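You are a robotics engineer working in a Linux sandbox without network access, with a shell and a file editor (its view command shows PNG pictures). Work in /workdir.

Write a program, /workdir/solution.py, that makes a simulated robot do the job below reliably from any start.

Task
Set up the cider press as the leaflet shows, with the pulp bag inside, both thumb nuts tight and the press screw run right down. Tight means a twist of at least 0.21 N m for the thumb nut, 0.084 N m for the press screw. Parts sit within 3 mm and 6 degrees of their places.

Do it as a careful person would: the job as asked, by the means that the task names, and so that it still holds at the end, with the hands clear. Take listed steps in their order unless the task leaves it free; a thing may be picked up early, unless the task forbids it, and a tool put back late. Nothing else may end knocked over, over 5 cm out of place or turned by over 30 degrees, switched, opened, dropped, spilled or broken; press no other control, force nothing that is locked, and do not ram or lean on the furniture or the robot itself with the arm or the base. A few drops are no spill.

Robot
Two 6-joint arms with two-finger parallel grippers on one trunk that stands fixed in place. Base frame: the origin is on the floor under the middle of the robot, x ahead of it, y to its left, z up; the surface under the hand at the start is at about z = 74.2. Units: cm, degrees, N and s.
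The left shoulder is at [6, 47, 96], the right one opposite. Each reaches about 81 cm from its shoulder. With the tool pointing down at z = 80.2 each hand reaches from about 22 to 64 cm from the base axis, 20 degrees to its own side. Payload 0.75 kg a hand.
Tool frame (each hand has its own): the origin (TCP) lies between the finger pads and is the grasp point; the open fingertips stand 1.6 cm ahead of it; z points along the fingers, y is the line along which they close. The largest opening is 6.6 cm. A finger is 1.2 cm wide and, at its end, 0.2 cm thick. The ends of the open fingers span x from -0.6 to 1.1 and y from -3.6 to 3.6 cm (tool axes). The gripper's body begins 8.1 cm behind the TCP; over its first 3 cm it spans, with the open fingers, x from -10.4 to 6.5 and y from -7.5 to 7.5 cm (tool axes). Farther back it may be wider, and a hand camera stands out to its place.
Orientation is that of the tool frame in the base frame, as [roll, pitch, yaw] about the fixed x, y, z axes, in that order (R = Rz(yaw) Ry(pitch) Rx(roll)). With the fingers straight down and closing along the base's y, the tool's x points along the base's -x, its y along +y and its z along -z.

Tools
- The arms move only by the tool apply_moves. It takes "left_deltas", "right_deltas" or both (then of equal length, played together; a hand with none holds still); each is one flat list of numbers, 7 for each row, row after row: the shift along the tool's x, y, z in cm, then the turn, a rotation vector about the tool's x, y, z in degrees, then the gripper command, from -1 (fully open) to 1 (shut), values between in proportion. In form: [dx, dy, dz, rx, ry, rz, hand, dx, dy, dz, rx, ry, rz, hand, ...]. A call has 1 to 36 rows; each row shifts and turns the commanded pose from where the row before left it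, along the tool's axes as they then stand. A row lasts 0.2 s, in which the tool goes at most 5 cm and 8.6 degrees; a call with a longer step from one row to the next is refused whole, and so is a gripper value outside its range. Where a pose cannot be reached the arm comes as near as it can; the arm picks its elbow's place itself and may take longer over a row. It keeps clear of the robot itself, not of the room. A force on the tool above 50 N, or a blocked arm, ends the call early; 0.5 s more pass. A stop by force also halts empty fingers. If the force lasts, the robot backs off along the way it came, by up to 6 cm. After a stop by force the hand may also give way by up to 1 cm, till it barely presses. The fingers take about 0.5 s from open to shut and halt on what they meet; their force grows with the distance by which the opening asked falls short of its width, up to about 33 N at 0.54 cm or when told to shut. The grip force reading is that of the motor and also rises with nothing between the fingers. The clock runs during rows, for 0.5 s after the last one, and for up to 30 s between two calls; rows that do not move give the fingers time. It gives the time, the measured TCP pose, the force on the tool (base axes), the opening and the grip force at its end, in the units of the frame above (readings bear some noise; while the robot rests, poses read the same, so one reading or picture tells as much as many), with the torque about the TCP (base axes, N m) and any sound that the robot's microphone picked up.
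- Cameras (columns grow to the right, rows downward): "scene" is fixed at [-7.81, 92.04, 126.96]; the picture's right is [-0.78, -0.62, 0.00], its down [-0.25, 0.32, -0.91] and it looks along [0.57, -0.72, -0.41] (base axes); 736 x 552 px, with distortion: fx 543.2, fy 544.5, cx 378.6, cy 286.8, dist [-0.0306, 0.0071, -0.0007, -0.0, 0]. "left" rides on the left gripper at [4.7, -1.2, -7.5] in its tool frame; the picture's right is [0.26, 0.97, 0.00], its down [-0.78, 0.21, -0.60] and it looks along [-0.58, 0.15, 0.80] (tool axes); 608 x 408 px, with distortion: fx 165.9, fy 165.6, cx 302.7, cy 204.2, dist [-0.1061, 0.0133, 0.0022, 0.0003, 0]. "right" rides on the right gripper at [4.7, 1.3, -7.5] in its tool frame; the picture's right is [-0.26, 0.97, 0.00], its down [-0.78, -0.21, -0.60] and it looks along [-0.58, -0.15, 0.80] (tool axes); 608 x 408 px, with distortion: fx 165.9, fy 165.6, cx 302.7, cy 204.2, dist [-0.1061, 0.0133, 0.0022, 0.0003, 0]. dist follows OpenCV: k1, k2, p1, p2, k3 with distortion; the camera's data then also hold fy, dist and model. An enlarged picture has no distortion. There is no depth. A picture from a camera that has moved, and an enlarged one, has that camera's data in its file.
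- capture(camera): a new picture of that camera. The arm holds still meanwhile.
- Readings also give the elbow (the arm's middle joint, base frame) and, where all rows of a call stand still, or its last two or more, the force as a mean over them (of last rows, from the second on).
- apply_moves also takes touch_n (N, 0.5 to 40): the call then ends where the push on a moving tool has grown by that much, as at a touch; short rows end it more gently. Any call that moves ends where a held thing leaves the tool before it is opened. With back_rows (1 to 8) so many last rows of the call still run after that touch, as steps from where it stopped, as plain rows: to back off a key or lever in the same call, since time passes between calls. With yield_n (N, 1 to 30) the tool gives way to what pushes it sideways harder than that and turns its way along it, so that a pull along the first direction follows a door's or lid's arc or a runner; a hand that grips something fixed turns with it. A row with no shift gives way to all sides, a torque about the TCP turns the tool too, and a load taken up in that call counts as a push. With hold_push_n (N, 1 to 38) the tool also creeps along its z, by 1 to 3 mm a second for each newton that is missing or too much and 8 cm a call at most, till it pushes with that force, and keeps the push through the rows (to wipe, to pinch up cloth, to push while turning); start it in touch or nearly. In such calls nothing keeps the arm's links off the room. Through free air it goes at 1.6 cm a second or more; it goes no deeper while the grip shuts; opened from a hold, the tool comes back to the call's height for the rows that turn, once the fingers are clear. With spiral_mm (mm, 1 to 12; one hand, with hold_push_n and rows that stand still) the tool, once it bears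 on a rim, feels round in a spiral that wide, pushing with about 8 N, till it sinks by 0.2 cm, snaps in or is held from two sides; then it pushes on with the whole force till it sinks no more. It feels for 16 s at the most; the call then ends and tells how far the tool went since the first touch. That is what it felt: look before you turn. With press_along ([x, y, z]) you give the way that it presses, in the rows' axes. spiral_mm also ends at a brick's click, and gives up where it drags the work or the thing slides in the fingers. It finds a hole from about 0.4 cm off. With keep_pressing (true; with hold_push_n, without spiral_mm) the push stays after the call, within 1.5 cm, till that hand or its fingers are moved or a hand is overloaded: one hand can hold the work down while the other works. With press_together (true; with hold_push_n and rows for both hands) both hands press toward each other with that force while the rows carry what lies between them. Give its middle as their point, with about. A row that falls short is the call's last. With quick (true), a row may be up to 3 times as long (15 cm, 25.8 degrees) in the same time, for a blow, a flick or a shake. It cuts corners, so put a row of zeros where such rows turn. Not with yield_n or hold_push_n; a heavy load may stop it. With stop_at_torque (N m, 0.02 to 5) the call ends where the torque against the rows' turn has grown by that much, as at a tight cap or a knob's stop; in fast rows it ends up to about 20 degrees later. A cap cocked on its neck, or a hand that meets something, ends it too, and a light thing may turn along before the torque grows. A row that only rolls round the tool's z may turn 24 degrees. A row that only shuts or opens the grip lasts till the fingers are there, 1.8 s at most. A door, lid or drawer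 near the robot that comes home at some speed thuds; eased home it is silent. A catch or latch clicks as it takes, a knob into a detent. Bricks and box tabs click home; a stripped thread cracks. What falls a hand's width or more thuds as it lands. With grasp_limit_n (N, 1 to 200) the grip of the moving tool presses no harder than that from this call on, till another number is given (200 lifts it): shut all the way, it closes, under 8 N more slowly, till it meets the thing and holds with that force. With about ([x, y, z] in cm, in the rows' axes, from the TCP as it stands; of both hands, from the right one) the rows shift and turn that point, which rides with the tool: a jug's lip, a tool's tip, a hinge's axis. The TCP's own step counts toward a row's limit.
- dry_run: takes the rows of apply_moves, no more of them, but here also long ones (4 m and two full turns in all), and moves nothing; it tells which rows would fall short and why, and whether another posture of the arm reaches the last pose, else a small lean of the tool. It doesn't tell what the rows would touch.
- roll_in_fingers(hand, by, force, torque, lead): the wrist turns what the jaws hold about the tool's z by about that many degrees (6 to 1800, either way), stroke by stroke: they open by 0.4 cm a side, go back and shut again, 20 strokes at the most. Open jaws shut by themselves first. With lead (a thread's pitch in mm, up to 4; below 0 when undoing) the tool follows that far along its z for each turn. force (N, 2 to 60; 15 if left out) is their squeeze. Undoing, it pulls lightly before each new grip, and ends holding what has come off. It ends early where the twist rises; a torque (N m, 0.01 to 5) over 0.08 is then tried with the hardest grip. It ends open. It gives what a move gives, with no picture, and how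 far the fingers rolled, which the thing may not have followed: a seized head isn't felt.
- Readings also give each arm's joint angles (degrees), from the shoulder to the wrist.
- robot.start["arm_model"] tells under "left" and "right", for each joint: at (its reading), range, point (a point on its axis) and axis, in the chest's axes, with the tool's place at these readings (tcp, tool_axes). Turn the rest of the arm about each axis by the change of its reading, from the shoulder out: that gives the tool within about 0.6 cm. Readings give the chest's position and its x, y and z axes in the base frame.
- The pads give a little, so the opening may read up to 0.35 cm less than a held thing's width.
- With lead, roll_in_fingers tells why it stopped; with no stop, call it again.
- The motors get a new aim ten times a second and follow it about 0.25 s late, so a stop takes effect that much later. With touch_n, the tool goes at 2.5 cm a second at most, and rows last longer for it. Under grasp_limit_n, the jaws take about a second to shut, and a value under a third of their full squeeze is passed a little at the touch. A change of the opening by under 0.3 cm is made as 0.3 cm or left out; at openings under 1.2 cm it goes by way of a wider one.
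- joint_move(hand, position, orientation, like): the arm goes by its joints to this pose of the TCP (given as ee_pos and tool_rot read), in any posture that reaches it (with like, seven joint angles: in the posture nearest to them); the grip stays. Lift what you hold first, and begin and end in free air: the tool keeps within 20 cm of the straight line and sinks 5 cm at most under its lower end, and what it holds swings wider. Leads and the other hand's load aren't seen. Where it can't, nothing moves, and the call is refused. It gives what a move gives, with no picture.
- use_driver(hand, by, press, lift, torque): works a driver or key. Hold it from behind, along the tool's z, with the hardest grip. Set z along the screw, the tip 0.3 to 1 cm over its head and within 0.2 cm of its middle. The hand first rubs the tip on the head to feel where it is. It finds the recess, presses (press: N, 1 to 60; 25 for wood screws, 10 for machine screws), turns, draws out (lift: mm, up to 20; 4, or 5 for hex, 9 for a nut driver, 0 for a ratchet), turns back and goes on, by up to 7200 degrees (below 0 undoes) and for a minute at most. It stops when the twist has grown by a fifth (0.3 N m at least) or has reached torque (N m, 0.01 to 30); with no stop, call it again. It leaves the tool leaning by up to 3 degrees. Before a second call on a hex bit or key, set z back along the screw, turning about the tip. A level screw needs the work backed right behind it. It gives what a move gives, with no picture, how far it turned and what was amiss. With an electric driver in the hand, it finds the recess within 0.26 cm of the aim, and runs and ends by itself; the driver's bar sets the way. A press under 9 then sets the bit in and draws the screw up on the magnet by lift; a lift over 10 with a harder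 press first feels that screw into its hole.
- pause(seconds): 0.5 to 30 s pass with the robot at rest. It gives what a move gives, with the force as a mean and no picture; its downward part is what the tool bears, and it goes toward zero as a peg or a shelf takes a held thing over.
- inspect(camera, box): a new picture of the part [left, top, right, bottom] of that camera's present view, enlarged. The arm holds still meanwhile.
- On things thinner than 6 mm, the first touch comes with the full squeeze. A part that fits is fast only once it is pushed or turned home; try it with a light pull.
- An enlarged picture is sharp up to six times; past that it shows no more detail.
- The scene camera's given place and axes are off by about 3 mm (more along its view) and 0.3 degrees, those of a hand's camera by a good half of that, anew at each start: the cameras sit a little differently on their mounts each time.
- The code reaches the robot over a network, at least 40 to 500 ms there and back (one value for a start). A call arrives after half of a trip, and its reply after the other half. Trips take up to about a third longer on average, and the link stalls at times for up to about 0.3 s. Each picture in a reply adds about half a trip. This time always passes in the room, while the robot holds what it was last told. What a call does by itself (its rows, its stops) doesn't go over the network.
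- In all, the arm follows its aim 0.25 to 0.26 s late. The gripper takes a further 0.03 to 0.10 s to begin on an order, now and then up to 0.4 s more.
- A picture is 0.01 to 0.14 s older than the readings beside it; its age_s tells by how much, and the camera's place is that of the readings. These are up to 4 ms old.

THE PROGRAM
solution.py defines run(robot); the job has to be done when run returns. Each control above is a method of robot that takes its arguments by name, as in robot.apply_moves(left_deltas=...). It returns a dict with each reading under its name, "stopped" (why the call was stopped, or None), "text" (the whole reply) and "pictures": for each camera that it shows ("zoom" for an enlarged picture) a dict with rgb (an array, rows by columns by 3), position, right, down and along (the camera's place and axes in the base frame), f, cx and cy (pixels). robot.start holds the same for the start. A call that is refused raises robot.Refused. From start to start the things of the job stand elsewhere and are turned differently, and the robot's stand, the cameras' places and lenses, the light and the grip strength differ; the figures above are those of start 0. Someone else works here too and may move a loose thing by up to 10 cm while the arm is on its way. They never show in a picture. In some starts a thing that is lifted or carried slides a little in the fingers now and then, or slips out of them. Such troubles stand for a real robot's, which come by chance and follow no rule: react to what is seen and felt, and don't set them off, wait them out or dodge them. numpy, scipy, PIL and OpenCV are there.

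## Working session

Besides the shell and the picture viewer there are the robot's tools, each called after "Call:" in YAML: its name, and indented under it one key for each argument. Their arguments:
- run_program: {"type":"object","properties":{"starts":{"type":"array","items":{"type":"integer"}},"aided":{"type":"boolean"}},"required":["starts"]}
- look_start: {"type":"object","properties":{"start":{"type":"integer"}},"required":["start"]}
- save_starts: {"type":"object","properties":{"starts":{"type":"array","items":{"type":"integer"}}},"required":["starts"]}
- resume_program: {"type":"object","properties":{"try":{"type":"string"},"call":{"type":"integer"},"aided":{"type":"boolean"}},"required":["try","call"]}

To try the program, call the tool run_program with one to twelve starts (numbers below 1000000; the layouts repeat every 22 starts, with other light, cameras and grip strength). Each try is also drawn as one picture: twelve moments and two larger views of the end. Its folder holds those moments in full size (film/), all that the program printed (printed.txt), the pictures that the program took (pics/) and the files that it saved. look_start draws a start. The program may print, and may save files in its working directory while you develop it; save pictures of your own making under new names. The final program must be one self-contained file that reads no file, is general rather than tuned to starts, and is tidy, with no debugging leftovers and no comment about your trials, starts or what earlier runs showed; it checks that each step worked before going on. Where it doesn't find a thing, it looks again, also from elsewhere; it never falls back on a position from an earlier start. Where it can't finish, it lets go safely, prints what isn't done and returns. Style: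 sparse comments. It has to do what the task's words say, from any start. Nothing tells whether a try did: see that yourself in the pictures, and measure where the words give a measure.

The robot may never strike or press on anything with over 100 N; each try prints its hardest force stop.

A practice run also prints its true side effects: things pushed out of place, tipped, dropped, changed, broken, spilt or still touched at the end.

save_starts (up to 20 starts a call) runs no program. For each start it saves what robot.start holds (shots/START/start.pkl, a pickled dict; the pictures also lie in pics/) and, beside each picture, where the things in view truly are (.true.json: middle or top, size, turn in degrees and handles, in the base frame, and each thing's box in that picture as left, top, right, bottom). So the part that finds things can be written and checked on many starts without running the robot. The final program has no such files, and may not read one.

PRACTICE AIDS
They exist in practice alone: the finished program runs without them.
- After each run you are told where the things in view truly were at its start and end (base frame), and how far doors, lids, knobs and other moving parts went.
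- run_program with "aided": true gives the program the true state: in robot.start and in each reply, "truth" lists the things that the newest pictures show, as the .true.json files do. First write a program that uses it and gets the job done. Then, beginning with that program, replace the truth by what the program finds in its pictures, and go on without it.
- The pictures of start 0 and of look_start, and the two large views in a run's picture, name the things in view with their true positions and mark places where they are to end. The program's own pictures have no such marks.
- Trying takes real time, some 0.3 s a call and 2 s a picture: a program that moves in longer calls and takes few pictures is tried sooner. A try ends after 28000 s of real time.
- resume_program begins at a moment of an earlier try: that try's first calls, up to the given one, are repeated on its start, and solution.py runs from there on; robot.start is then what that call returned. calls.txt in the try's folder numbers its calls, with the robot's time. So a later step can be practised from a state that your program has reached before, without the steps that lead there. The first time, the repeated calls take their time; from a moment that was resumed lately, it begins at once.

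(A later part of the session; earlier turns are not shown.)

```bash
cd /workdir && cat src/i_hands.py
```

```text
class Grip:
    """A hold on a part: the point between the pads, how far ahead of the TCP it lies, and the hand's axes.

    The hand may come with a lean and a skew, which the part takes on about the pivot as the pads shut."""

    def __init__(self, point, width, tilt=0.0, ahead=0.0, way=0.0, play=1.8, lie=np.eye(3), lean=0.0, skew=0.0,
                 favour=0.0, pivot=(0, 0, 0)):
        self.point, self.width, self.ahead, self.play = point, width, ahead, play
        self.axes, pivot = lie.T @ downward(point, tilt, way)[:3, :3], shift(*pivot) @ shift(z=ahead)
        self.lean = pivot @ frame(turn([lean, 0, 0] + skew * downward(point, tilt)[2, :3])) @ inv(pivot)
        self.cost = tilt / 25 + abs(lean) / 3 + abs(skew) / 10 - favour
        self.cant = norm(turn_of(self.lean[:3, :3]))

    def hold(self, scale):
        return frame(self.axes, np.multiply(self.point, scale)) @ shift(z=-self.ahead)

    def pose(self, scale):
        return self.hold(scale) @ self.lean

    def opening(self, scale):
        return min(self.width * scale + self.play, 6.6)


def way_back(T):
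    """The way in which a hand at T best comes off what is between its pads."""
    return -T[:3, 2] if T[2, 2] > -0.52 else unit(UP - T[:3, 1] * T[2, 1])


def low_grip(y, floor, width, tilt):
    """A grip whose fingertips just clear the floor."""
    return Grip((0, y, floor + 0.25 + 0.6 * np.cos(tilt * RAD) + np.sin(tilt * RAD)), width, tilt, 1.05)


def cross_grips(rest, points, axis, width, tilts=(0, 15, 30, 45, 56)):
    """Grips from above across a limb, along this axis, of a part that rests thus."""
    return [Grip(at(inv(rest), [x, y, max(z, low_grip(0, 0, 0, tilt).point[2])]), width, tilt, 1.05,
                 heading(rest[:3, axis]) + way, 1.3 + abs(skew) / 12, rest[:3, :3], skew=skew)
            for x, y, z in at(rest, points) for tilt in tilts for way in (0, 180) for skew in about(28 * (tilt > 40), 28)]


TILTS = (0, 15, 30)
# The grips by which the left hand fits each part, and all those by which a hand can take it.
GRIPS = {"stave": [Grip((0, 0, STAVE_LENGTH - 0.3), 0.96, 15, way=180, play=2.0)],
         "hoop": [low_grip(y, 0.75, 1.65, tilt) for tilt in TILTS for y in (-5.6, 5.6)],
         "bag": [Grip((0, 0, 11 + tilt / 500), 1.9, tilt, 1.05) for tilt in (*TILTS, 42, 52)],
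         "plate": [low_grip(0, 0.85, 4.4, tilt) for tilt in TILTS],
         "beam": [low_grip(0, 0, 2.92, tilt) for tilt in TILTS]
         + [Grip((0, 0, 1.15), 2.92, ahead=1.05, play=1.2, lean=lean) for lean in (-11, 11)],
         "nut": [low_grip(0, 0.15, 2.9, 0)],
         "screw": [Grip((0, 0, 0), 2.68, ahead=0.8)]}
HANDLES = {"stave": GRIPS["stave"] + [Grip((0, 0, STAVE_LENGTH - 6.5), 0.96, 62, play=2.0, favour=6)]
           + [Grip((0, 0, STAVE_LENGTH - 0.9), width, tilt, 1.05, way, 1.3, favour=-1.5)
              for width, way in ((0.96, 0), (2.5, 90)) for tilt in (-18, 0, 18)]
           + [grip for rest, width in zip(RESTS["stave"], (2.5, 0.96))
              for grip in cross_grips(rest, [(0, 0, z) for z in (4.5, 2.6, 1.0)], 2, width)],
           "hoop": GRIPS["hoop"] + cross_grips(RESTS["hoop"][1], [(0, 6.33, 0.6)], 0, 0.25, TILTS),
           "bag": GRIPS["bag"],
           "plate": GRIPS["plate"] + [low_grip(0, 0.85, 4.4, 45)]
           + [Grip((-3.3, 0, 0.39), 0.77, 90, 1.05, 0, 6, turn([90 * k, 0, 0]), 24 * k, pivot=(0, -2.4 * k, 4.3)) for k in (-1, 1)],
           "beam": GRIPS["beam"] + [grip for rest, width in zip(RESTS["beam"], (2.92, 1.5, 2.92))
                                    for grip in cross_grips(rest, [(-7, 0, 0.75), (7, 0, 0.75)], 0, width, (25, 45))],
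           "nut": [low_grip(0, 0, 2.9, tilt) for tilt in (*TILTS, 40, 52)],
           "screw": [grip for spin in (-7, 7) for points, axis, width in (([(0, 0, z) for z in (-6, -7.5, -8.7)], 2, 1.22),
                                                                          ([(x, 0, 0) for x in (-3.1, 3.1)], 0, 0.8))
                     for grip in cross_grips(lying(85, 0, spin, 1.34), points, axis, width)]}
# Where the pads can meet on each part: the middle and half sizes of a box, the turn of their line from y, and the width.
PINCHES = {"stave": [((0, 0, 3), (1, 0, 2.7), (0, 0, 0), 0.96), ((0, 0, 3), (0, 0.45, 2.7), (0, 0, 90), 2.5)],
           "hoop": [((0, 5.6, 1.6), 0, (0, 0, 0), 1.65), ((0, 6.33, 0.4), 0, (0, 0, 0), 0.25), ((6, 0, 0.93), 0, (90, 0, 0), 1.86)],
           "bag": [((0, 0, 10.7), (0.2, 0, 0.4), (0, 0, 0), 1.9)],
           "plate": [((0, 0, 2), (0.3, 0, 0.6), (0, 0, 0), 4.4), ((3.3, 0, 0.39), (0.6, 0, 0), (90, 0, 0), 0.77)],
           "beam": [((6.5, 0, 0.75), (5, 0, 0.6), (0, 0, 0), 2.92), ((7, 0, 0.75), (4.5, 1.1, 0), (90, 0, 0), 1.5)],
           "nut": [((0, 0, 0.68), (0.2, 0, 0.65), (0, 0, 0), 2.9), ((0, 0, 0.68), (1.1, 0, 0), (90, 0, 0), 1.35)],
           "screw": [pinch for a in range(0, 180, 15) for pinch in (((0, 0, -5.7), (0, 0, 3.3), (0, 0, a), 1.22),
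                                                                    ((3.1, 0, 0), (0.7, 0, 0), (a, 0, 0), 0.8))]}


def pinch_grip(pinch, u):
    """The grip at a pinch that is given by seven numbers between -1 and 1."""
    middle, half, lie, width = pinch
    tilt, lean, skew = 200 * u[3], 28 * u[4] ** 3, 28 * u[5] ** 3
    grip = Grip(middle + half * u[:3], width, tilt, 1.05, 180 * (u[6] > 0), 1.1 + np.hypot(lean, skew) / 14, turn(lie), lean, skew)
    grip.cost = (grip.cant / 15) ** 2
    return grip


class Hands(Bench):
    def best_turn(self, arm, part, T, G, opening, rise=3.0, ignore=(), roll=None, step=0):
        """Merit of the best of the part's like turns at T, for a hand that holds it at G, and that turn."""
        best = (-1000, -1000, np.eye(4))
        ignore = [part, *ignore] + [self.bag] * (part is self.plate and self.bag.parent is self.base)
        for like in part.likes(step):
            E = T @ like @ G
            if E[2, 2] < -0.25:
                merit = self.merit(arm, E, ignore, opening) + min(arm.spare(moved(E, rise * UP)) - 5, 0)
                merit -= 0 if roll is None else abs(arm.joints_for(E)[5] - roll) / 3
                best = max(best, (merit - part.heavy * arm.strain(E), merit, like), key=lambda choice: choice[0])
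        return best[1:]

    def rate(self, arm, part, T, grip):
        return self.best_turn(arm, part, T, grip.pose(self.scale), grip.opening(self.scale), ignore=self.belief.arms)[0]

    def rate_held(self, arm, part, T, grip, rise=3.0):
        return self.best_turn(arm, part, T, grip.hold(self.scale), grip.width + 0.8, rise, self.belief.arms)[0]

    def plan_grip(self, arm, part, grips, goal=None, rise=3.0):
        """The best grip for taking the part from where it is and setting it at the goal, and the merit of taking it."""
        best = (-np.inf, -np.inf, None)
        for grip in sorted(grips, key=lambda grip: grip.cost):
            if best[0] > -1.5 - grip.cost:
                break
            G = grip.pose(self.scale)
            merit, like = self.best_turn(arm, part, part.pose(), G, grip.opening(self.scale), ignore=self.belief.arms)
            score = merit - grip.cost + 3 * min(merit + 5, 0) - part.heavy * arm.strain(part.pose() @ like @ G)
            if goal is not None and score > best[0]:
                score += self.rate_held(arm, part, goal, grip, rise)
            best = max(best, (score, merit, grip), key=lambda choice: choice[0])
        return best[1:]

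    def close_in(self, arm, T, point=(0, 0, 0), tolerance=0.1, way=UP):
        """Comes down to T in shrinking steps, until the point of the hand is over its place."""
        miss = np.inf
        for k in range(7):
            stopped = arm.glide(T if k else moved(T, 0.6 * way), 1.0 if k else 1.5) or ""
            before, miss = miss, at(T, point) - at(arm.pose(), point)
            log("close_in", miss, gap(arm.pose(), T)[3:])
            if "force" in stopped or k > 1 and norm(miss) > 1 and norm(miss - before) < 0.3:
                raise Trouble(f"the {arm.side} hand met something")
            if k and (norm(miss - 0.7 * way * (miss @ way)) < tolerance or arm.force @ way > 22 and norm(miss) < 0.7):
                break

    def shut_on(self, arm, part, width, cant=0):
        arm.fingers(0)
        log("grip", part.name, arm.opening, width * self.scale)
        if not -0.65 < arm.opening - width * self.scale < (0.6 if part is self.bag else 0.35) + cant / 30:
            raise Trouble(f"the {arm.side} hand missed the {part.name}")
        arm.held = min(arm.opening, width * self.scale)

    def attach(self, arm, part, grip):
        """Shuts the hand on the part, which the pads centre."""
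        self.shut_on(arm, part, grip.width, grip.cant)
        G = grip.hold(self.scale)
        slip, across = gap(G, inv(part.pose()) @ arm.pose() @ inv(grip.lean)), G[:3, 1]
        slip = np.r_[slip[:3] - across * (slip[:3] @ across), across * (slip[3:] @ across)]
        part.put(arm, inv(nudge(G, slip)), IN_HAND)

    def sight(self, arm, part, doubt=NUDGED, marks=()):
        """Checks from where the hand is that the part, and what carries it, is still there."""
        parts = [part, *marks] + [part.parent] * isinstance(part.parent, Part)
        parts[-1].doubt(doubt * [1, 1, 1, 1, 1, parts[-1].period > 0])
        shares = self.belief.observe(arm, arm.picture(part.body(), 20), parts, 0.45)
        if shares[part] < 0.45:
            lost = parts[-1] if shares[parts[-1]] < 0.45 else part
            lost.known = False
            raise Trouble(f"the {lost.name} is not where it was")

    def approach(self, arm, part, grip):
        """From where the open hand best comes to this grip."""
        T, hold = part.pose() @ grip.pose(self.scale), part.pose() @ grip.hold(self.scale)

        def clear(way):
            return min(self.clearance(arm, T, (), grip.opening(self.scale), np.outer([0.7, 1.5, 3, 5], way)), 0.3)

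        return max([way_back(T if T[2, 2] > -0.52 else hold), way_back(T), -T[:3, 2], UP], key=clear)

    def pick(self, arm, part, grip):
        G, opening = grip.pose(self.scale), grip.opening(self.scale)
        merit, like = self.best_turn(arm, part, part.pose(), G, opening)
        if merit < -12:
            raise Trouble(f"the {arm.side} hand cannot get at the {part.name}")
        stray = part.parent is None and (part is self.screw or not part.resting(part.start))
        part.relabel(like)
        arm.grip, way = 1 - opening / 3.3, self.approach(arm, part, grip)
        log("pick", arm.side, part.name, np.round(grip.point, 2), "tilt", angle((part.pose() @ G)[:3, 2], -UP), "cant", grip.cant, "cost", grip.cost, merit)
        posture = arm.joints_for(part.pose() @ G)
        for back in [5 * way + 7 * UP] * (part.parent is self.rack and arm is self.right) + [5 * way]:
            self.travel(arm, arm.within(moved(part.pose() @ G, back)), posture)
            self.sight(arm, part, STRAYED if stray else NUDGED)
        on_table = part.parent is None and part.body()[:, 2].min() < self.table + 1.2
        try:
            self.close_in(arm, moved(part.pose() @ G, 2.2 * way), tolerance=0.2, way=way)
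            self.sight(arm, part, JOGGED)
            self.close_in(arm, part.pose() @ G, (0, 0, 1), 0.12, way)
            if arm.off(part.pose() @ G) > 0.7:
                raise Trouble(f"the {arm.side} hand does not get down to the {part.name}")
            self.attach(arm, part, grip)
        except Trouble:
            grip.cost += 1.5 * part.known
            self.misses += 1
            raise
        self.misses = 0
        for reach in (49 if part.heavy else np.inf, 45, 38):
            if on_table:
                self.draw_in(arm, reach)
            way = self.way_up(arm, arm.pose()) if on_table else UP
            lift = next((k for k in (3.5, 7, 10) if self.clearance(arm, moved(arm.pose(), k * way)) > 0.3), 13)
            T = arm.within(moved(arm.pose(), lift * way))
            arm.glide(T, 1.2)
            if not on_table or (T - arm.pose())[2, 3] < 1.6:
                break

    def draw_in(self, arm, reach):
        """Slides the load to within this reach of the shoulder, which cannot raise much at full stretch."""
        T, home = moved(arm.pose(), 0.8 * UP), flat(arm.shoulder - arm.pose()[:3, 3])
        steps = [k * bearing(heading(home) + a) for a in about(60, 15) for k in (3, 6, 9, 12, 15)] * int(norm(home) > reach + 2)
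        free = [d for d in steps if arm.spare(moved(T, d)) > 3 and self.clearance(arm, T, sweep=np.linspace(0, d, 8)[1:]) > 0.6]
        if free:
            arm.glide(moved(T, min(free, key=lambda d: max(norm(home - d), reach) + 0.05 * norm(d))), 2.0)

    def let_go(self, arm, part, parent, sigma):
        ground = shift(z=self.table) if parent is None else parent.pose()
        part.put(parent, inv(ground) @ part.pose(), sigma)
        arm.fingers(arm.opening + 0.8)
        arm.glide(arm.within(moved(arm.pose(), 4 * way_back(arm.pose()))), 1.5)

    def check_hold(self, arm, part, marks=(), points=None):
        """Looks at a held part, with the marks beside it, and follows it if it has slid in the fingers."""
        belief, T, rocks, parts = self.belief, part.local(), part is self.hoop, [part, *marks]
        part.doubt(IN_HAND * [1.2, 1, 1.4, 1 + 1.5 * rocks, 1, 1])
        x, P = belief.x, belief.P
        away = unit(part.point(z=part.level) - arm.camera()[:3, 3]) @ part.ground()[:3, :3]
        depths = [np.r_[0.45 * k * away, 0, 0, 0] for k in about(2 * (part in self.staves), 1)]
        shares = belief.best_fit(arm, arm.picture(part.body() if points is None else points, 14), parts, part.slot, depths, 1)
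        if marks and max(map(shares.get, marks)) < 0.4:
            self.base.known = False
            raise Trouble("the base is not where it was")
        share = shares[part]
        if share < (0.75 if rocks else 0.62):
            first = (share + 0.08, belief.x, belief.P)
            belief.x, belief.P = x, P
            part.doubt(3 * IN_HAND)
            guesses = [gap(T, frame(turn([b, a, 0])) @ T) for a in about(40, 8) for b in about(8 * rocks, 8)]
            share = belief.best_fit(arm, arm.picture(part.body(), 45), parts, part.slot, guesses)[part]
            log("slid", part.name, first[0] - 0.08, share, gap(T, part.local()))
            share, belief.x, belief.P = max(first, (share, belief.x, belief.P), key=lambda fit: fit[0])
        if share < 0.4:
            raise Unseen(f"the {part.name} does not show in the {part.parent.side} hand")

    def lower(self, arm, part, goal, depth, marks=(), push=0.4, foot=(0, 0, 0), roll=None, rim=0.0):
        """Lowers the held part to goal(), a seat this deep; gives how far it stayed above it.

        A shallow seat that seems to be missed is compared with its rim, which is felt that far aside."""
        def hand(height, aside=0):
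            return moved(goal() @ twist @ inv(part.local()), height * UP + aside)

        def sink(height, aside=0, **options):
            arm.glide(hand(height, aside), 0.5, free=False, **options)
            return (at(part.pose(), foot) - at(goal() @ twist, foot))[2]
< truncated lines 250-411 >
...self, part, rest, grip):
        """The pose of the hand, as near to straight down as can be, that has this grip on the resting part."""
        return min((rest @ like @ grip.hold(self.scale) for like in part.likes()), key=lambda E: E[2, 2])

    def ways_down(self, part, rest, movers, most):
        """Poses from which the part comes to this rest, with who can hold it so: the rest itself, then tipped ones."""
        yield rest, {arm: [grip for grip in grips if self.steepest(part, rest, grip)[2, 2] < -0.34] for arm, grips in movers.items()}
        ways = []
        for arm, grips in movers.items():
            for grip, tilt in product(grips, (63, 50)):
                E = self.steepest(part, rest, grip)
                tip = max(angle(E[:3, 2], -UP) - tilt, 0)
                R = frame(turn(tip * unit(np.cross(UP, E[:3, 2]))))
                low = part.body(R @ rest)[:, 2].min()
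                drop = max(low - at(R @ E, arm.shape(grip.width * self.scale + 0.8))[:, 2].min() + 0.1, 0)
                if 0 < tip + 15 * drop < most:
                    ways.append((tip + 15 * drop + 5 * grip.cant / 15, (arm, tilt), moved(R @ rest, (drop - low) * UP), {arm: [grip]}))
        ways.sort(key=lambda way: way[0])
        for k, (_, kind, lie, able) in enumerate(ways):
            if all(kind != way[1] for way in ways[:k]):
                yield lie, able

    def spot_for(self, part, user, wanted, barred=np.inf, movers=None, most=0):
        """An arm and its grips to lay the part on a free place from which the user takes it by a wanted grip, and that place."""
        movers = movers or {arm: self.usable(arm, part) for arm in (user, self.other(user))}
        for rest in part.rests()[:None if most else 1]:
            takes = [grip for grip in wanted if (self.steepest(part, rest, grip) @ grip.lean)[2, 2] < -0.4]
            for lie, able in self.ways_down(part, rest, movers, most) if takes else ():
                reach = max(angle(self.steepest(part, rest, grip)[:3, 2], -UP) for grip in takes) / 4
                for T in self.places(part, lie, user, reach, barred) if any(able.values()) else ():
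                    goal = moved(T, self.table * UP)
                    for arm, grips in able.items():
                        if (any(self.rate_held(arm, part, goal @ lie, grip) > -4.5 for grip in grips)
                                and any(self.rate(user, part, goal @ rest, grip) > -4.5 for grip in takes)):
                            return arm, part, T @ lie, grips
        return None

    def better_spot(self, part, movers):
        """A move that brings the part nearer to the left hand's grip on it, or at least into the open."""
        aims = [(self.left, GRIPS[part.name], 45), (self.right, self.passing(part), 45)]
        aims += [(arm, self.handles(part), most) for most in (45, 100) for arm in self.belief.arms[::-1 if part is self.screw else 1]]
        for user, wanted, most in aims if any(movers.values()) else ():
            move = self.spot_for(part, user, wanted, movers=movers, most=most)
            if move:
                return move
        return None

    def shift_part(self, arm, part, spot, grips):
        self.park(self.other(arm))
        if part.parent is not arm:
            self.pick(arm, part, self.plan_grip(arm, part, grips, moved(spot, self.table * UP))[1])
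        self.set_down(arm, part, spot)

    def pusher(self, part, way):
        """The better arm and its pose, a little too high, with the shut fingers squarely behind the part; or None."""
        middle = part.body().mean(0)
        line = flat(middle) + min(part.body()[:, 2].min() + 1.5, middle[2]) * UP - np.outer(np.arange(16, 0, -0.1), way)
        tip = next((p for p in line if part.distance([p]) < 1.1), line[0])
        poses = [downward(tip + 0.4 * UP, tilt, heading(way) + a) @ shift(-0.2, 0, -1.65)
                 for tilt in (0, 25, 45) for a in (90, 270, 0, 180) if part.distance([tip + 0.6 * way]) < 0.62]
        choices = [(self.merit(arm, T, self.belief.arms, 0) - T[2, 2], arm, T) for arm in self.belief.arms for T in poses]
        merit, *choice = max(choices, key=lambda choice: choice[0], default=[-np.inf])
        return choice if merit > -6 else None

    def plan_push(self, part):
        """An arm, its pose behind the part and the shortest free slide that brings the part to where a hand can grip it."""
        body, others, grips = part.body() + 0.3 * UP, [p for p in self.belief.known if p is not part], self.handles(part)
        along, wedged = heading(np.linalg.eigh(np.cov(body.T))[1][:, -1]), min(0, *(p.distance(body) for p in others))
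        ways = [(way, *start) for way in map(bearing, along + np.arange(0, 360, 15)) if (start := self.pusher(part, way))]
        edge, middle = self.inland(), body.mean(0)
        for k in range(1, 21):
            ways = [(way, arm, T) for way, arm, T in ways if edge[cells(middle + k * way)] >= min(4, edge[cells(middle)])
                    and min(p.distance(body + k * way) for p in others) > wedged - 0.25
                    and self.merit(arm, moved(T, (k + 1) * way), [part, *self.belief.arms], 0) > -8]
            for way, arm, T in ways if k % 2 == 0 else ():
                if any(self.rate(arm, part, moved(part.pose(), k * way + 0.2 * UP), grip) > -5 for grip in grips):
                    return arm, moved(T, -0.35 * UP), (k + 1.3) * way
        return None

    def push(self, part):
        """Slides a part out of a tight place with the shut fingers; tells whether there was a way."""
        plan, self.misses = part.parent is None and self.plan_push(part), 0
        log("push", part.name, plan and plan[2])
        if plan:
            arm, T, slide = plan
            self.park(self.other(arm))
            arm.fingers(0)
            self.travel(arm, arm.within(moved(T, 4 * UP)))
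            self.close_in(arm, moved(T, 2 * UP), tolerance=0.2)
            self.close_in(arm, T, (0, 0, 1.65), 0.12)
            arm.glide(moved(T, slide), 0.5, free=False, touch_n=18)
            part.put(None, moved(part.local(), slide), ANYHOW)
            part.known = False
            arm.glide(arm.within(moved(arm.pose(), 5 * UP - unit(slide))), 1.5)
        return bool(plan)

    def fetch(self, part, goal, rise=3.0):
        """Gets the part into the left hand: at once, from the right hand, or after laying it in a better place."""
        left, right, wanted = self.left, self.right, GRIPS[part.name]
        for _ in range(6):
            if not part.known:
                self.find_again(part)
            if part.parent is right:
                self.hand_over(part)
            if part.parent is left:
                return
            arm, (merit, grip) = left, self.plan_grip(left, part, wanted, goal, rise)
            passing = self.passing(part) if merit < -5.5 else []
            other = self.plan_grip(right, part, passing)
            if other[0] > merit:
                arm, (merit, grip) = right, other
            if merit < -5.5 and self.misses > 1 and self.push(part):
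                continue
            move = merit < -5.5 and (self.better_spot(part, {a: self.usable(a, part) for a in (left, right)})
                                     or self.better_spot(part, {a: self.improvised(a, part) for a in (left, right)}))
            log("fetch", part.name, arm.side, merit, bool(move))
            if move:
                self.shift_part(*move)
            elif merit > -12:
                self.park(self.other(arm), 16 if arm is right and part.point()[1] < -12 else 35)
                self.pick(arm, part, grip)
            elif not self.push(part):
                break
        raise Trouble(f"no hand can get at the {part.name}")

    def towed(self, hitch, way):
        """The base's poses, centimetre by centimetre, while its ring is drawn along a line at this bearing."""
        front, back = (flat(self.base.point(*r * bearing(hitch))) for r in (RING, -RING))
        for _ in range(36):
            along = unit(front - back) * RING * self.scale
            yield frame(rz(heading(along) - hitch), front - along + self.table * UP)
            front, back = front + bearing(way), front - 2 * along

    def ring_hold(self, T, hitch, flip, tilt):
        """The left hand on the ring of a base at T, leaning as far as its reach demands."""
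        tip = at(T, (RING * bearing(hitch) + 3.0 * UP) * self.scale)
        for lean in range(0, 36, 2):
            R = turn(lean * bearing(heading(tip - self.left.shoulder) - 90)) @ T[:3, :3]
            E = frame(R, tip) @ downward((0, 0, 0), tilt, hitch + flip) @ shift(z=-1.65)
            if self.left.spare(moved(E, 3 * UP)) > 6:
                break
        return E

    def tows(self, lack):
        """Ways to draw the base until nothing lacks, the cheapest first, with the parts that must make way."""
        costs = {self.plate: 1.5, self.hoop: 2, self.beam: 2, self.bag: 2, **dict.fromkeys(self.nuts, 1)}
        things = [p for p in self.aboard(None) if p is not self.base]
        home, now, found = heading(self.left.shoulder - self.base.point()), distances(self.base.body()), []
        for hitch in (-126, -90, -54, 54, 90, 126):
            facing = heading(self.base.pose()[:3, 0]) + hitch
            for way in facing + np.arange(-50, 51, 10) if abs(wrap(facing - home)) < 75 else ():
                track = list(self.towed(hitch, way))
                end = next((k for k, T in enumerate(track) if lack(T) < -0.8), None)
                if not end:
                    continue
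                swept = np.concatenate([self.base.body(T) for T in track[1:end + 1]])
                lane = distances(swept)
                blockers = [p for p in things if lane[cells(p.body())].min() < min(2.2, now[cells(p.body())].min())]
                cost = end / 15 + abs(way - facing) / 40 + 0.3 * max(15 - self.inland()[cells(track[end][:3, 3])], 0)
                if self.top[cells(swept[swept[:, 2] < self.table + 1])].mean() > 0.995 and all(p in costs for p in blockers):
                    found += [(cost + sum(costs[p] for p in moving), hitch, track[:end + 1], moving, swept)
                              for moving in (blockers, blockers + [self.bag])[:1 + (self.bag in set(things) - set(blockers))]]
        return sorted(found, key=lambda tow: tow[0])

    def plan_tow(self, lack, tilts):
        left, base = self.left, self.base
        aboard = [base, self.right] + self.aboard(base)
        for _, hitch, track, blockers, swept in self.tows(lack):
            choices = []
            for hold in product([hitch], (-90, 90), tilts):
                poses = [self.ring_hold(T, *hold) for T in track[::3] + track[-1:]]
                own = min(base.distance(at(E, BODY_CLOUD), T) for E, T in zip(poses, track[::3] + track[-1:]))
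                choices.append((min(self.merit(left, E, aboard + blockers, 3.2) for E in poses) + 20 * min(own - 1.2, 0),
                                hold, np.concatenate([at(E, BODY_CLOUD) for E in poses])))
            merit, hold, hand = max(choices, key=lambda choice: choice[0])
            if merit < -5:
                continue
            moves, places = [], {part: part.start for part in blockers}
            for part in sorted(blockers, key=lambda p: -np.ptp(p.points[:, :2])):
                barred = np.r_[swept, hand[hand[:, 2] < part.body()[:, 2].max() + 2.5], right_of(0)]
                move = self.spot_for(part, left, GRIPS[part.name], distances(barred))
                if move is None:
                    break
                moves.append(move)
                part.start = move[2]
            for part, start in places.items():
                part.start = start
            if len(moves) == len(blockers):
                return hold, track, moves
        return None

    def draw(self, hold, track):
        """Draws the base along the track by its ring, with as much force as it turns out to need."""
        left, base = self.left, self.base
        poses = [self.ring_hold(T, *hold) for T in track]
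        way, pull, press, done = unit(flat(gap(poses[0], poses[-1]))), 18.0, 4.0, 0
        for end in (*range(1, len(poses) - 1, 2), len(poses) - 1):
            force = pull * way - (press + 0.5 * pull * np.tan(angle(poses[end][:3, 2], -UP) * RAD)) * UP
            stopped = left.follow([left.pulling(E, force) for E in poses[done:end + 1]], free=False)
            lag, rise = gap(left.pose(), poses[end])[:3] @ np.c_[way, -UP]
            log("towed", end, pull, lag, left.force, left.opening, gap(left.pose(), poses[end])[2:])
            pull, press, done = np.clip(pull + 12 * lag, 0, 42), np.clip(press + 8 * rise, 0, 16), end
            if stopped or lag > 3:
                break
        base.put(None, moved(track[done], -self.table * UP), [1.5, 1.5, 0.1, 0.2, 0.2, 5])
        left.glide(left.pose(), 1.0, free=False)
        return track[:done + 1]

    def tow(self, lack):
        """Draws the base toward the left arm until lack(its pose) is gone."""
        left, base = self.left, self.base
        for _ in range(12):
            plans = (self.plan_tow(lambda T: lack(T) - share * lack(base.pose()), tilts)
                     for tilts in ((0,), (-15, 15)) for share in (0, 0.6))
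            plan = lack(base.pose()) > 0.5 and next(filter(None, plans), None)
            if not plan:
                break
            hold, track, moves = plan
            log("tow", hold, len(track), track[-1][:3, 3], [(m[0].side, m[1].name, m[2][:2, 3]) for m in moves])
            for move in moves:
                self.shift_part(*move)
            self.park(self.right)
            left.fingers(3.2)
            self.travel(left, self.viewpoint(left, base))
            self.sight(left, base)
            if norm(base.point() - track[0][:3, 3]) > 1.5:
                continue
            self.travel(left, moved(self.ring_hold(base.pose(), *hold), 3.5 * UP))
            self.sight(left, base)
            self.close_in(left, moved(self.ring_hold(base.pose(), *hold), 2.3 * UP), tolerance=0.2)
            self.close_in(left, self.ring_hold(base.pose(), *hold), tolerance=0.25)
            left.fingers(0)
            log("rim", left.opening)
            track = self.draw(hold, track)
            left.fingers(3.2)
            left.glide(left.within(moved(left.pose(), 4 * UP)), 1.5)
            left.glide(left.within(moved(left.pose(), 15 * UP)))
            self.travel(left, self.viewpoint(left, base))
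            guesses = [gap(track[-1], T @ frame(rz(a))) for T in track[::-3] for a in about(16, 8)]
            self.belief.best_fit(left, left.picture(np.r_[base.body(), base.body(track[0])], 10), [base], base.slot, guesses)
            self.sight(left, base, JOGGED)
            log("base at", base.point(), heading(base.pose()[:3, 0]), heading(track[-1][:3, 0]), lack(base.pose()))
        if lack(base.pose()) > 2:
            raise Trouble("the base does not come within reach")
```

```bash
cd /workdir && sed -n 248,413p src/i_hands.py
```

```text
            arm.glide(hand(height, aside), 0.5, free=False, **options)
            return (at(part.pose(), foot) - at(goal() @ twist, foot))[2]

        def look(doubt):
            self.base.doubt(doubt * JOGGED)
            self.check_hold(arm, part, marks, np.r_[part.body(), part.body(goal())])

        for _ in range(3):
            hold = inv(part.local())
            merit, twist = self.best_turn(arm, part, goal(), hold, arm.held + 0.8, depth + 1.5, self.belief.arms, roll, 5 * bool(roll))
            log("goal", part.name, merit)
            if merit < -14:
                raise Trouble(f"the {part.name} sits badly in the {arm.side} hand")
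            self.travel(arm, arm.within(hand(depth + 2.0)))
            look(1)
            if norm(gap(hold, inv(part.local()))[3:]) < 8:
                break
        mouth, stuck = depth - 0.45 if depth else np.inf, False
        for attempt, aside in enumerate([0, 0, *circle(0.16, 4), *circle(0.3, 4) @ rz(45)]):
            self.close_in(arm, hand(depth + 1.1, aside), at(part.local(), foot), 0.3)
            look(0)
            self.close_in(arm, hand(depth + 0.4, aside), at(part.local(), foot), 0.08)
            short = sink(max(depth - 0.9, -push), aside)
            log("lower", part.name, attempt, short, depth, gap(arm.pose(), hand(short)), arm.force)
            if short < mouth:
                if short > 1.2:
                    short = sink(0.6, touch_n=12)
                if short < 1.8 and depth > 0.9 - push:
                    short = sink(-push)
                log("seated", part.name, short, gap(arm.pose(), hand(short)), arm.force)
                if short < 0.6 or stuck:
                    return short
                stuck = True
            arm.glide(hand(depth + 1.1), 1.0)
            if rim and not attempt:
                aside = rim * arm.pose()[:3, 1]
                self.close_in(arm, hand(depth + 0.4, aside), at(part.local(), foot), 0.15)
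                mouth = sink(depth - 0.9, aside) - 0.2
                log("rim", mouth + 0.2, arm.force)
                arm.glide(hand(depth + 1.1, aside), 1.0)
            elif rim and attempt < 4:
                mouth += 0.03
            look(1)
        raise Trouble(f"the {part.name} does not go in")

    def set_down(self, arm, part, spot):
        """Lays the part on the table; by touch, if it does not show in the hand. A spot where that fails is shunned."""
        goal, sure = moved(spot, self.table * UP), part.resting(spot)
        self.shunned.append(part.body(goal))
        try:
            self.check_hold(arm, part)
            self.lower(arm, part, lambda: goal, 0, push=0.25)
        except Unseen:
            G, sure = inv(part.local()), False
            T = goal @ self.best_turn(arm, part, goal, G, arm.opening + 0.8)[1] @ G
            self.travel(arm, arm.within(moved(T, 9 * UP)))
            arm.glide(T, 0.5, free=False, touch_n=15)
        self.shunned.pop()
        self.let_go(arm, part, None, ON_TABLE)
        self.lay(part, spot)
        part.known = sure
        if sure:
            self.sight(arm, part, JOGGED)
        else:
            self.find_again(part)

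    def apart(self, H, G):
        """The room between two hands that hold a part at H and G."""
        P = at(inv(H) @ G, self.left.shape(4))
        return min(solid.distance(P).min() + (solid not in BODY) for solid in BODY + OPEN_FINGERS)

    def passing(self, part):
        """The grips from which the left hand can take the part over."""
        holds = [like @ grip.pose(self.scale) for like in part.likes() for grip in GRIPS[part.name]]
        return [grip for grip in self.handles(part) if any(self.apart(grip.hold(self.scale), G) > 1.5 for G in holds)]

    def fits(self, part, grip):
        """Whether the grip touches the part with the pads alone."""
        return part.distance(at(grip.pose(self.scale), self.left.shape(grip.opening(self.scale) - 0.8)), np.eye(4)) > 0

    def handles(self, part):
        return [grip for grip in HANDLES[part.name] if grip in GRIPS[part.name] or self.fits(part, grip)]

    def usable(self, arm, part):
        return [grip for grip in self.handles(part) if self.rate(arm, part, part.pose(), grip) > -6]

    def improvised(self, arm, part):
        """Grips for a part that lies awkwardly: the best of many random ones, and of small changes to those."""
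        pinches, found = PINCHES[part.name], []
        draws = [(pinches[k % len(pinches)], RANDOM.uniform(-1, 1, 7)) for k in range(3000 // len(part.likes()) + 150)]
        for spread in (0.25, 0.15, 0.2, 0.1, 0.1, 0):
            for pinch, u in draws:
                grip = pinch_grip(pinch, u)
                if self.fits(part, grip):
                    found.append((self.rate(arm, part, part.pose(), grip) - grip.cost, grip, pinch, u))
            found = sorted((choice for choice in found if choice[0] > -100), key=lambda choice: -choice[0])
            if not found or found[0][0] > -4:
                break
            sigma = spread * np.r_[2, 2, 2, 0.3, 1, 1, 0]
            draws = [(pinch, np.clip(RANDOM.normal(u, sigma), -1, 1)) for _, _, pinch, u in found[:8] * 10]
        log("improvised", arm.side, [round(float(f[0]), 1) for f in found[:5]], len(found))
        return [grip for score, grip, _, _ in found if score > max(min(found[0][0] - 2, -6), -12)]

    def meeting(self, part):
        """Where both hands have room to hold the part that is in the right one, its like turn and the left's grip."""
        left, right = self.left, self.right
        holds = [(min(self.apart(inv(part.local() @ like), grip.pose(self.scale)) - 2, 0), like, grip)
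                 for grip in GRIPS[part.name] for like in part.likes()]
        edge, choices, best = self.inland(), [], (-30, None)
        for room, like, grip in sorted(holds, key=lambda hold: -hold[0])[:4]:
            H, G = inv(part.local() @ like), grip.pose(self.scale)
            for lean, x, y, way in product((0, 15, 30, 50, 70, 90), (25, 30, 35), (-3, 3), (75, 100)):
                R = rz(way) @ turn([0, lean, 0]) @ rz(-heading(H[:3, 2]))
                T = frame(R, [x, y, self.table + 30] - R @ G[:3, 3])
                spare = min(room, left.spare(T @ G @ shift(z=-6)) - 4, right.spare(T @ H @ shift(z=-7)))
                swing = angle(part.pose()[:3, :3] @ like[:3, 2], T[:3, 2])
                choices.append((10 * spare - swing / 30 + 0.2 * min(edge[cells(T[:3, 3])] - 12, 0), T, like, grip, H, G))
        for merit, T, like, grip, H, G in sorted(choices, key=lambda choice: -choice[0]):
            if merit > best[0]:
                merit += self.merit(right, T @ H, [left]) + self.merit(left, T @ G, [right, part])
                best = max(best, (merit, (T, like, grip)), key=lambda choice: choice[0])
        if best[1] is None:
            raise Trouble(f"the {part.name} cannot be handed over")
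        return best[1]

    def hand_over(self, part):
        """The right hand holds the part at a place between the arms, and the left grips it there."""
        left, right = self.left, self.right
        place, like, grip = self.meeting(part)
        part.relabel(like)
        G, left.grip = grip.pose(self.scale), 1 - grip.opening(self.scale) / 3.3
        self.park(left, 16 if part.name in ("stave", "screw") else 35)
        self.travel(right, place @ inv(part.local()))
        self.travel(left, part.pose() @ G @ shift(z=-5.5))
        part.doubt(IN_HAND * 1.7)
        for back in (2.6, 0):
            self.check_hold(left, part)
            T = part.pose() @ G @ shift(z=-back)
            self.close_in(left, T, tolerance=0.3 if back else 0.12, way=UP if T[2, 2] < -0.8 else -T[:3, 2])
        self.attach(left, part, grip)
        right.fingers(right.held + 2.2)
        right.glide(right.pose() @ shift(z=-7))
        self.travel(right, max((moved(right.pose(), [0, -10, z]) for z in (0, 4, 8)), key=lambda T: min(self.clearance(right, T), 3)))

    def places(self, part, lie, user, reach, barred):
        """Turns and shifts that take the part, lying thus, to free places within this much of the user's reach."""
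        others = np.concatenate([p.body() for p in self.belief.known if p is not part] + self.shunned[-2:])
        room = np.minimum(np.minimum(distances(others) - 2.2, barred - 2.5), self.inland() - 2) - 2 * (not part.resting(lie))
        grid, away, choices, found = np.mgrid[24:70, -55:65, 0:1].reshape(3, -1).T, distances(part.body()), [], []
        spare = np.array([user.stretch(p + (self.table + 3) * UP) for p in grid])
        for a in range(0, 360, 360 if lie[2, 2] ** 2 > 0.999 and not part.period else 30):
            T = frame(rz(heading(part.pose()[:3, 0]) + a))
            T = moved(T, -flat(part.body(T @ lie).mean(0)))
            under = cells(grid[:, None] + part.body(T @ lie))
            least = room[under].min(1)
            cost = away[under].max(1) - 3 * np.minimum(least, 2.5) - 1.2 * np.minimum(spare, 4)
            good = (least >= 0) & (spare > 1 - reach) & (spare < 30)
            choices += [(c, a % 180 if lie[2, 2] > 0.999 else a, p, T) for c, p in zip(cost[good], grid[good])]
        for _, a, p, T in sorted(choices, key=lambda choice: choice[0]):
            if len(found) < 40 and all(a != b or norm(p - q) > 2.5 + len(found) // 20 * 4 for b, q in found):
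                found.append((a, p))
                yield moved(T, p)

    def steepest(self, part, rest, grip):
        """The pose of the hand, as near to straight down as can be, that has this grip on the resting part."""
        return min((rest @ like @ grip.hold(self.scale) for like in part.likes()), key=lambda E: E[2, 2])
```

```bash
cd /workdir && cat src/j_job.py
```

```text
# ---------------------------------------------------------------- the job

BASKET_TOP = POCKET_FLOOR + STAVE_LENGTH + 0.23
BAG_LEVEL, PLATE_LEVEL, ENTRY = 2.6, 12.55, 0.6
# For a seated part: the share of its edges that shows, and how far it may seem aside, proud and askew.
SEATS = {"stave": (0.7, 0.4, 0.4, 4), "hoop": (0.75, 0.17, 0.25, 2.2), "bag": (0.4, 0.8, 0.9, 6),
         "plate": (0.6, 0.17, 0.35, 4.5), "beam": (0.8, 0.3, 0.3, 2)}
NUT_TORQUE, SCREW_TORQUE = 0.21, 0.084


class Job(Hands):
    def __init__(self, robot):
        super().__init__(robot)
        self.failures, self.friction = dict.fromkeys(self.staves, 0), 0.03

    def lack(self, T):
        """Centimetres by which the left arm falls short of the work on a base at T."""
        points = [*circle(5.33, 10, RING_TOP + STAVE_LENGTH + 1), (-POST, 0, STUD_TOP + 3), (POST, 0, STUD_TOP + 3),
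                  (0, 0, POST_TOP + 2.8 + SCREW_LENGTH)]
        return -min(map(self.left.stretch, at(T, np.array(points) * self.scale)))

    def make_room(self):
        """Moves the nuts out of the middle of the table and draws the base there."""
        for nut in sorted(self.nuts, key=lambda nut: -nut.point()[1]) * 2:
            move = nut.point()[1] < 32 and (self.spot_for(nut, self.left, GRIPS["nut"], distances(right_of(34)))
                                            or self.spot_for(nut, self.left, HANDLES["nut"][:3]))
            if move:
                self.shift_part(*move)
        self.tow(self.lack)
        apart = distances(self.base.body()) - 5
        for nut in self.nuts:
            move = apart[cells(nut.point())] < 3 and self.spot_for(nut, self.left, GRIPS["nut"], apart)
            if move:
                self.shift_part(*move)

    def tap(self, point):
        """Presses on a point with the shut fingers."""
        left = self.left
        left.fingers(0)
        poses = [frame(left.aimed(point, tilt, 0, roll), point) @ shift(-0.2, 0, -1.65) for tilt in (0, 15) for roll in about(90, 30)]
        T = max(poses, key=lambda T: self.merit(left, moved(T, 2 * UP)))
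        self.travel(left, moved(T, 2.5 * UP))
        self.close_in(left, moved(T, 0.8 * UP), tolerance=0.15)
        left.glide(moved(T, -2 * UP), 0.5, free=False, touch_n=12)
        log("tap", (left.pose() - T)[2, 3], left.force)
        left.glide(left.within(moved(T, 4 * UP)), 1.5)
        left.fingers(4)

    def centre(self, part, seat, beyond):
        """Draws a part to the middle of its seat, and this far on, by shutting the fingers where they would hold it there."""
        left, way = self.left, unit(flat(self.place(seat)[:3, 3] - part.point()))
        opening = min(GRIPS[part.name][0].width * self.scale + 3, 6.6)
        holds = [frame(rz(heading(way) + a), beyond * way) @ grip.pose(self.scale) for grip in GRIPS[part.name] for a in (-90, 90)]
        G = max((G for G in holds if G[:3, 3] @ way < 1),
                key=lambda G: self.merit(left, moved(G, self.place(seat)[:3, 3]), [part, *self.staves], opening) - 3 * G[2, 2])
        left.grip = 1 - opening / 3.3
        self.travel(left, moved(G, self.place(seat)[:3, 3] + 4 * UP))
        self.sight(left, part, JOGGED)
        self.close_in(left, moved(G, self.place(seat)[:3, 3] + 2.2 * UP), tolerance=0.2)
        self.close_in(left, moved(G, self.place(seat)[:3, 3]), (0, 0, 1), 0.06)
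        left.fingers(0, 10)
        left.fingers(opening)
        left.glide(left.within(moved(left.pose(), 4 * UP)), 1.5)

    def misfit(self, part, seat):
        """How far the part is beside its seat and above it, and by how many degrees it is askew."""
        T = inv(self.base.pose()) @ part.pose()
        likes = part.likes(2 * (not part.period or part is self.screw))
        d = min((gap(self.base.sized(seat), T @ like) for like in likes), key=lambda d: norm(d[3:]))
        return np.array([norm(d[:2]), abs(d[2]), norm(d[3:])])

    def at_seat(self, part, seat):
        return part.known and part.parent not in self.belief.arms and (self.misfit(part, seat) < (1, 1.3, 11)).all()

    def measure(self, part, seat):
        """Finds how a part lies that was left at its seat; the hoop may ride on the staves."""
        left, base, left_at, loose = self.left, self.base, part.pose(), part in (self.hoop, self.plate)
        rides = ((0.3, 0.4, 4), (0.8, 0.7, 8), (1.7, 0.4, 20)) * (part is self.hoop)
        guesses = [0] + [np.r_[aside * bearing(a) + rise * UP, tilt * bearing(a + 90)]
                         for aside, rise, tilt in rides for a in range(0, 360, 45)]
        for from_afar in (False, True)[loose:]:
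            part.put(base, base.sized(seat), ASKEW if loose else 1.5 * SEATED)
            if from_afar:
                self.travel(left, self.viewpoint(left, part))
            view = left.picture(base.body(), 5) if loose else left.picture(part.body(), 30)
            share = self.belief.best_fit(left, view, [part, base], part.slot, guesses)[part]
            likeness = Sight(left, view).likeness(left, [part])
            log("check_seat", part.name, int(from_afar), share, likeness, self.misfit(part, seat))
            if share > SEATS[part.name][0] and likeness > 0.05:
                return
        part.known = False
        self.find_again(part, [left_at])

    def settle(self, part, seat, tops):
        """Checks the part in its seat, presses it home on the highest of its tops and centres it."""
        limits = np.array(SEATS[part.name][1:])
        for attempt in range(7):
            self.measure(part, seat)
            _, proud, askew = misfit = self.misfit(part, seat)
            if (misfit < limits * (1 + 0.25 * max(attempt - 2, 0))).all():
                if part.parent is not self.base:
                    part.put(self.base, self.base.sized(seat), SEATED)
                return
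            if not self.at_seat(part, seat):
                break
            if part in (self.hoop, self.plate) and (proud < limits[1] and askew < limits[2] or askew > 6 and attempt % 2):
                self.centre(part, seat, 0.4 if askew > 6 else 0.2 * (part is self.hoop))
            else:
                self.tap(max((part.point(*top) for top in tops), key=lambda p: p[2]))
        raise Trouble(f"the {part.name} is not in its seat")

    def mount(self, part, seat, mouth, tops, marks=(), push=0.4, fall=0.0):
        """Takes the part to its seat on the base, which it enters at the height of the mouth; it may slide the last way alone."""
        if not self.at_seat(part, seat):
            goal, depth = seat @ shift(z=fall), (mouth - seat[2, 3] - fall) * self.scale
            self.fetch(part, self.place(goal), depth + 1.5)
            self.bound = {part: [seat]}
            self.lower(self.left, part, lambda: self.place(goal), depth, [self.base, *marks], push)
            self.let_go(self.left, part, self.base, 4 * SEATED)
        self.settle(part, seat, tops)

    def fit_stave(self, pocket):
        """Takes a stray stave before those in the rack, and those from the right; one that has proved hard comes last."""
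        stave = min(self.failures, key=lambda s: (s not in self.left.load() + self.right.load(), self.failures[s] // 2,
                                                  s.parent is self.rack, round(s.start[0, 3] / 2) * self.rack.pose()[1, 0]))
        try:
            self.mount(stave, pocket @ shift(z=POCKET_FLOOR), RING_TOP, [(0, 0, 0), (0, 0, STAVE_LENGTH)])
        except Trouble as trouble:
            self.failures[stave] += not isinstance(trouble, Dropped) and stave.parent is not self.base
            raise
        del self.failures[stave]

    def tighten(self, torque):
        """Turns on by degrees with the hardest grip; tells whether the part bears the torque, with some to spare."""
        left, wanted, felt = self.left, 1.3 * torque + 0.04 + self.friction, [0]
        left.fingers(0)
        while min(felt[-2:]) < wanted and len(felt) < (30 if max(felt) > torque else 10) and left.command[5] < 171:
            left.roll(left.command[5] + np.clip((wanted - left.torque) / 0.06, 0.6, 2))
            log("probe", left.command[5] - left.q[5], left.q[5], left.torque)
            felt.append(left.torque)
        left.roll(left.q[5] + left.play[5])
        return min(felt[-2:]) >= wanted or np.median(felt[-9:]) > 1.15 * torque + 0.02 + self.friction

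    def take_again(self, part, lowest):
        """Grips a part on its thread anew, with the wrist turned back."""
        left, grip = self.left, GRIPS[part.name][0]
        G, left.grip = grip.pose(self.scale), 1 - grip.opening(self.scale) / 3.3
        part.relabel(self.best_turn(left, part, part.pose(), G, grip.opening(self.scale), roll=-150)[1])
        if norm((part.pose() @ G - left.pose())[:3, 3]) > 4:
            self.travel(left, moved(part.pose() @ G, 2.5 * UP))
        else:
            left.roll(left.joints_for(part.pose() @ G)[5])
            self.friction += 0.3 * (abs(left.torque) - self.friction)
        self.sight(left, part, JOGGED, [self.beam])
        log("height", part.local()[:3, 3] / self.scale, self.friction)
        try:
            self.close_in(left, moved(part.pose() @ G, max(lowest * self.scale - part.local()[2, 3], 0) * UP), tolerance=0.1)
            self.shut_on(left, part, grip.width)
        except Trouble:
            part.known = False
            raise
        left.glide(moved(left.pose(), -0.15 * UP), 1.0, free=False)

    def leave_on_thread(self, part, x, T):
        left, T = self.left, inv(self.base.pose()) @ T
        sigma = [0.04, 0.04, 0.2, 0.5, 0.5, 8 * (part.period > 0)]
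        part.put(self.base, frame(rz(heading(T[:3, 0])), [x * self.scale, 0, T[2, 3]]), sigma)
        left.fingers(GRIPS[part.name][0].opening(self.scale))
        left.glide(left.within(moved(left.pose(), 2.4 * UP)), 1.5)

    def straighten(self, part):
        """Brings the hand in line with a part that has slid in it, under a light squeeze."""
        left, T = self.left, part.pose()
        left.fingers(0, 6)
        left.glide(min((T @ like @ GRIPS[part.name][0].pose(self.scale) for like in part.likes()), key=left.off), 1.0, free=False)
        part.put(left, inv(left.pose()) @ T, IN_HAND)

    def stroke(self):
        """Turns the wrist to its end under a light squeeze; tells whether the part has bound on the way."""
        return self.left.roll(155, 12, stop_at_torque=0.12, grasp_limit_n=16) or self.left.torque > 0.12

    def start_nut(self, nut, seat):
        self.lower(self.left, nut, lambda: self.place(seat), ENTRY, [self.base, self.beam], 0.3, roll=-150, rim=0.9)
        if angle(self.left.pose()[:3, 2], -UP) > 3:
            self.leave_on_thread(nut, seat[0, 3], nut.pose())

    def start_screw(self, screw, seat):
        """Sets the screw's tip in the bush and turns it, until a light pull shows that the thread has caught."""
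        left, tip = self.left, -SCREW_LENGTH * self.scale * UP
        for aside in [0, 0, *circle(0.25, 4)]:
            self.lower(left, screw, lambda: moved(self.place(seat), ENTRY * UP + aside), 0, [self.base, self.beam], 0.9, tip, -150)
            if angle(left.pose()[:3, 2], -UP) > 3:
                self.straighten(screw)
            if self.stroke():
                log("bound at start", left.q[5], left.torque)
                left.roll(-165, 12)
            left.fingers(0)
            T = left.pose()
            left.glide(moved(T, UP), 0.5, free=False)
            log("tug", (left.pose() - T)[2, 3], left.force, screw.point()[2] - self.place(seat)[2, 3], left.opening)
            if (left.pose() - T)[2, 3] < 0.2 - 0.06 * left.force[2]:
                left.glide(T, 0.5, free=False)
                return self.leave_on_thread(screw, 0, screw.pose())
        raise Trouble("the screw does not catch")

    def run_down(self, part, start, x, mouth, lowest, torque):
        """Starts the part on its thread, at the height of the mouth, and turns it down until it bears the torque.

        A part that binds while it is still high is cocked, and is backed off."""
        left, base, seat = self.left, self.base, shift(x, 0, mouth - ENTRY)
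        if not (part.known and part.parent not in self.belief.arms and (self.misfit(part, seat) < (0.7, 3, 8)).all()):
            self.fetch(part, self.place(seat))
            self.bound = {part: [seat @ frame(rz(a)) for a in range(0, part.period or 1, 20)]}
            self.park(self.right)
            start(part, seat)
        part.put(base, inv(base.pose()) @ part.pose(), SEATED)
        binds = 0
        for count in range(30):
            if left.grip < 1:
                self.take_again(part, lowest)
            hold, high = inv(left.pose()) @ part.pose(), part.local()[2, 3] / self.scale > (lowest + seat[2, 3]) / 2 + 0.15
            stopped = self.stroke()
            log("stroke", part.name, count, stopped, high, left.q[5], left.torque, left.opening, left.force, left.pose()[:3, 3])
            if stopped and high and binds < 3:
                stopped, binds = False, binds + 1
                left.roll(-165, 12)
            tight = stopped and self.tighten(torque)
            self.leave_on_thread(part, x, left.pose() @ hold)
            if tight:
                self.sight(left, part, JOGGED, [self.beam])
                log("tight at", part.local()[2, 3] / self.scale - lowest)
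                return
        raise Trouble(f"the {part.name} does not come tight")

    def steps(self):
        yield "finding the base", self.calibrate
        yield "finding the kit", self.find_kit
        yield "drawing the base within reach", self.make_room
        for k, pocket in enumerate(POCKETS):
            yield f"stave {k + 1}", self.fit_stave, pocket
        yield ("the hoop", self.mount, self.hoop, shift(z=BASKET_TOP - HOOP_HEIGHT), BASKET_TOP - 0.23,
               circle(5.6, 12, HOOP_HEIGHT), (), 0.1, 1.05)
        yield "the pulp bag", self.mount, self.bag, shift(z=BAG_LEVEL), BASKET_TOP, [(0, 0, 11.87)], [self.hoop], 0.15
        yield "the plate", self.mount, self.plate, shift(z=PLATE_LEVEL), BASKET_TOP, circle(1.5, 6, PLATE_HEIGHT), [self.hoop], 0
        yield "the beam", self.mount, self.beam, shift(z=POST_TOP), STUD_TOP, circle(8, 2, BEAM_HEIGHT)
        for k, x in enumerate((POST, -POST)):
            yield f"thumb nut {k + 1}", self.run_down, self.nuts[k], self.start_nut, x, STUD_TOP, POST_TOP + BEAM_HEIGHT, NUT_TORQUE
        yield ("the press screw", self.run_down, self.screw, self.start_screw, 0, POST_TOP + 1.84 + SCREW_LENGTH,
               PLATE_LEVEL + PLATE_HEIGHT + SCREW_LENGTH, SCREW_TORQUE)
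        yield "clearing the hands", self.free_hands

    def free_hands(self):
        """Lets go of what stands firm, draws both hands back and sets down what they carry."""
        arms = sorted(self.belief.arms, key=lambda arm: len(arm.load()))
        for arm in arms:
            if arm.grip == 1 and not arm.load():
                arm.fingers(arm.opening + 1.3)
        for arm in arms:
            try:
                if self.bag not in arm.load():
                    self.park(arm)
            except Trouble:
                arm.glide(arm.within(moved(arm.pose() @ shift(z=-3), 6 * UP)), 1.5)
                self.park(arm)
        if self.back < np.inf and not self.base.known:
            self.find_again(self.base)
        for arm in arms:
            for part in arm.load():
                G = inv(part.local())
                grip = Grip(G[:3, 3] / self.scale, arm.held, lie=turn([0, 180, 0]) @ G[:3, :3].T)
                move = self.better_spot(part, {arm: [grip]})
                if move:
                    self.shift_part(*move)

    def recover(self):
        self.free_hands()
        if self.back < np.inf:
            self.travel(self.left, self.viewpoint(self.left, self.base))
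            self.sight(self.left, self.base)
            for part in (self.rack, self.hoop, self.bag, self.plate, self.beam, *self.nuts, self.screw):
                if not part.known:
                    self.find_again(part)
            if self.aboard(self.base):
                self.tow(lambda T: self.lack(T) - 1)

    def persist(self, step, *arguments, tries=12):
        """Does a step, and after a mishap puts things right and begins it again; tells whether it is done."""
        for attempt in range(tries):
            try:
                if attempt:
                    self.recover()
                step(*arguments)
                return True
            except Exception as mishap:
                log("MISHAP", mishap)
                print(f"{mishap}.")
        return False


def run(robot):
    job = Job(robot)
    steps = list(job.steps())
    while steps and job.persist(*steps[0][1:]):
        steps.pop(0)
    if steps:
        job.persist(job.free_hands, tries=1)
        print("Not done:", ", ".join(step[0] for step in steps))
    else:
        print("The press is set up.")
```

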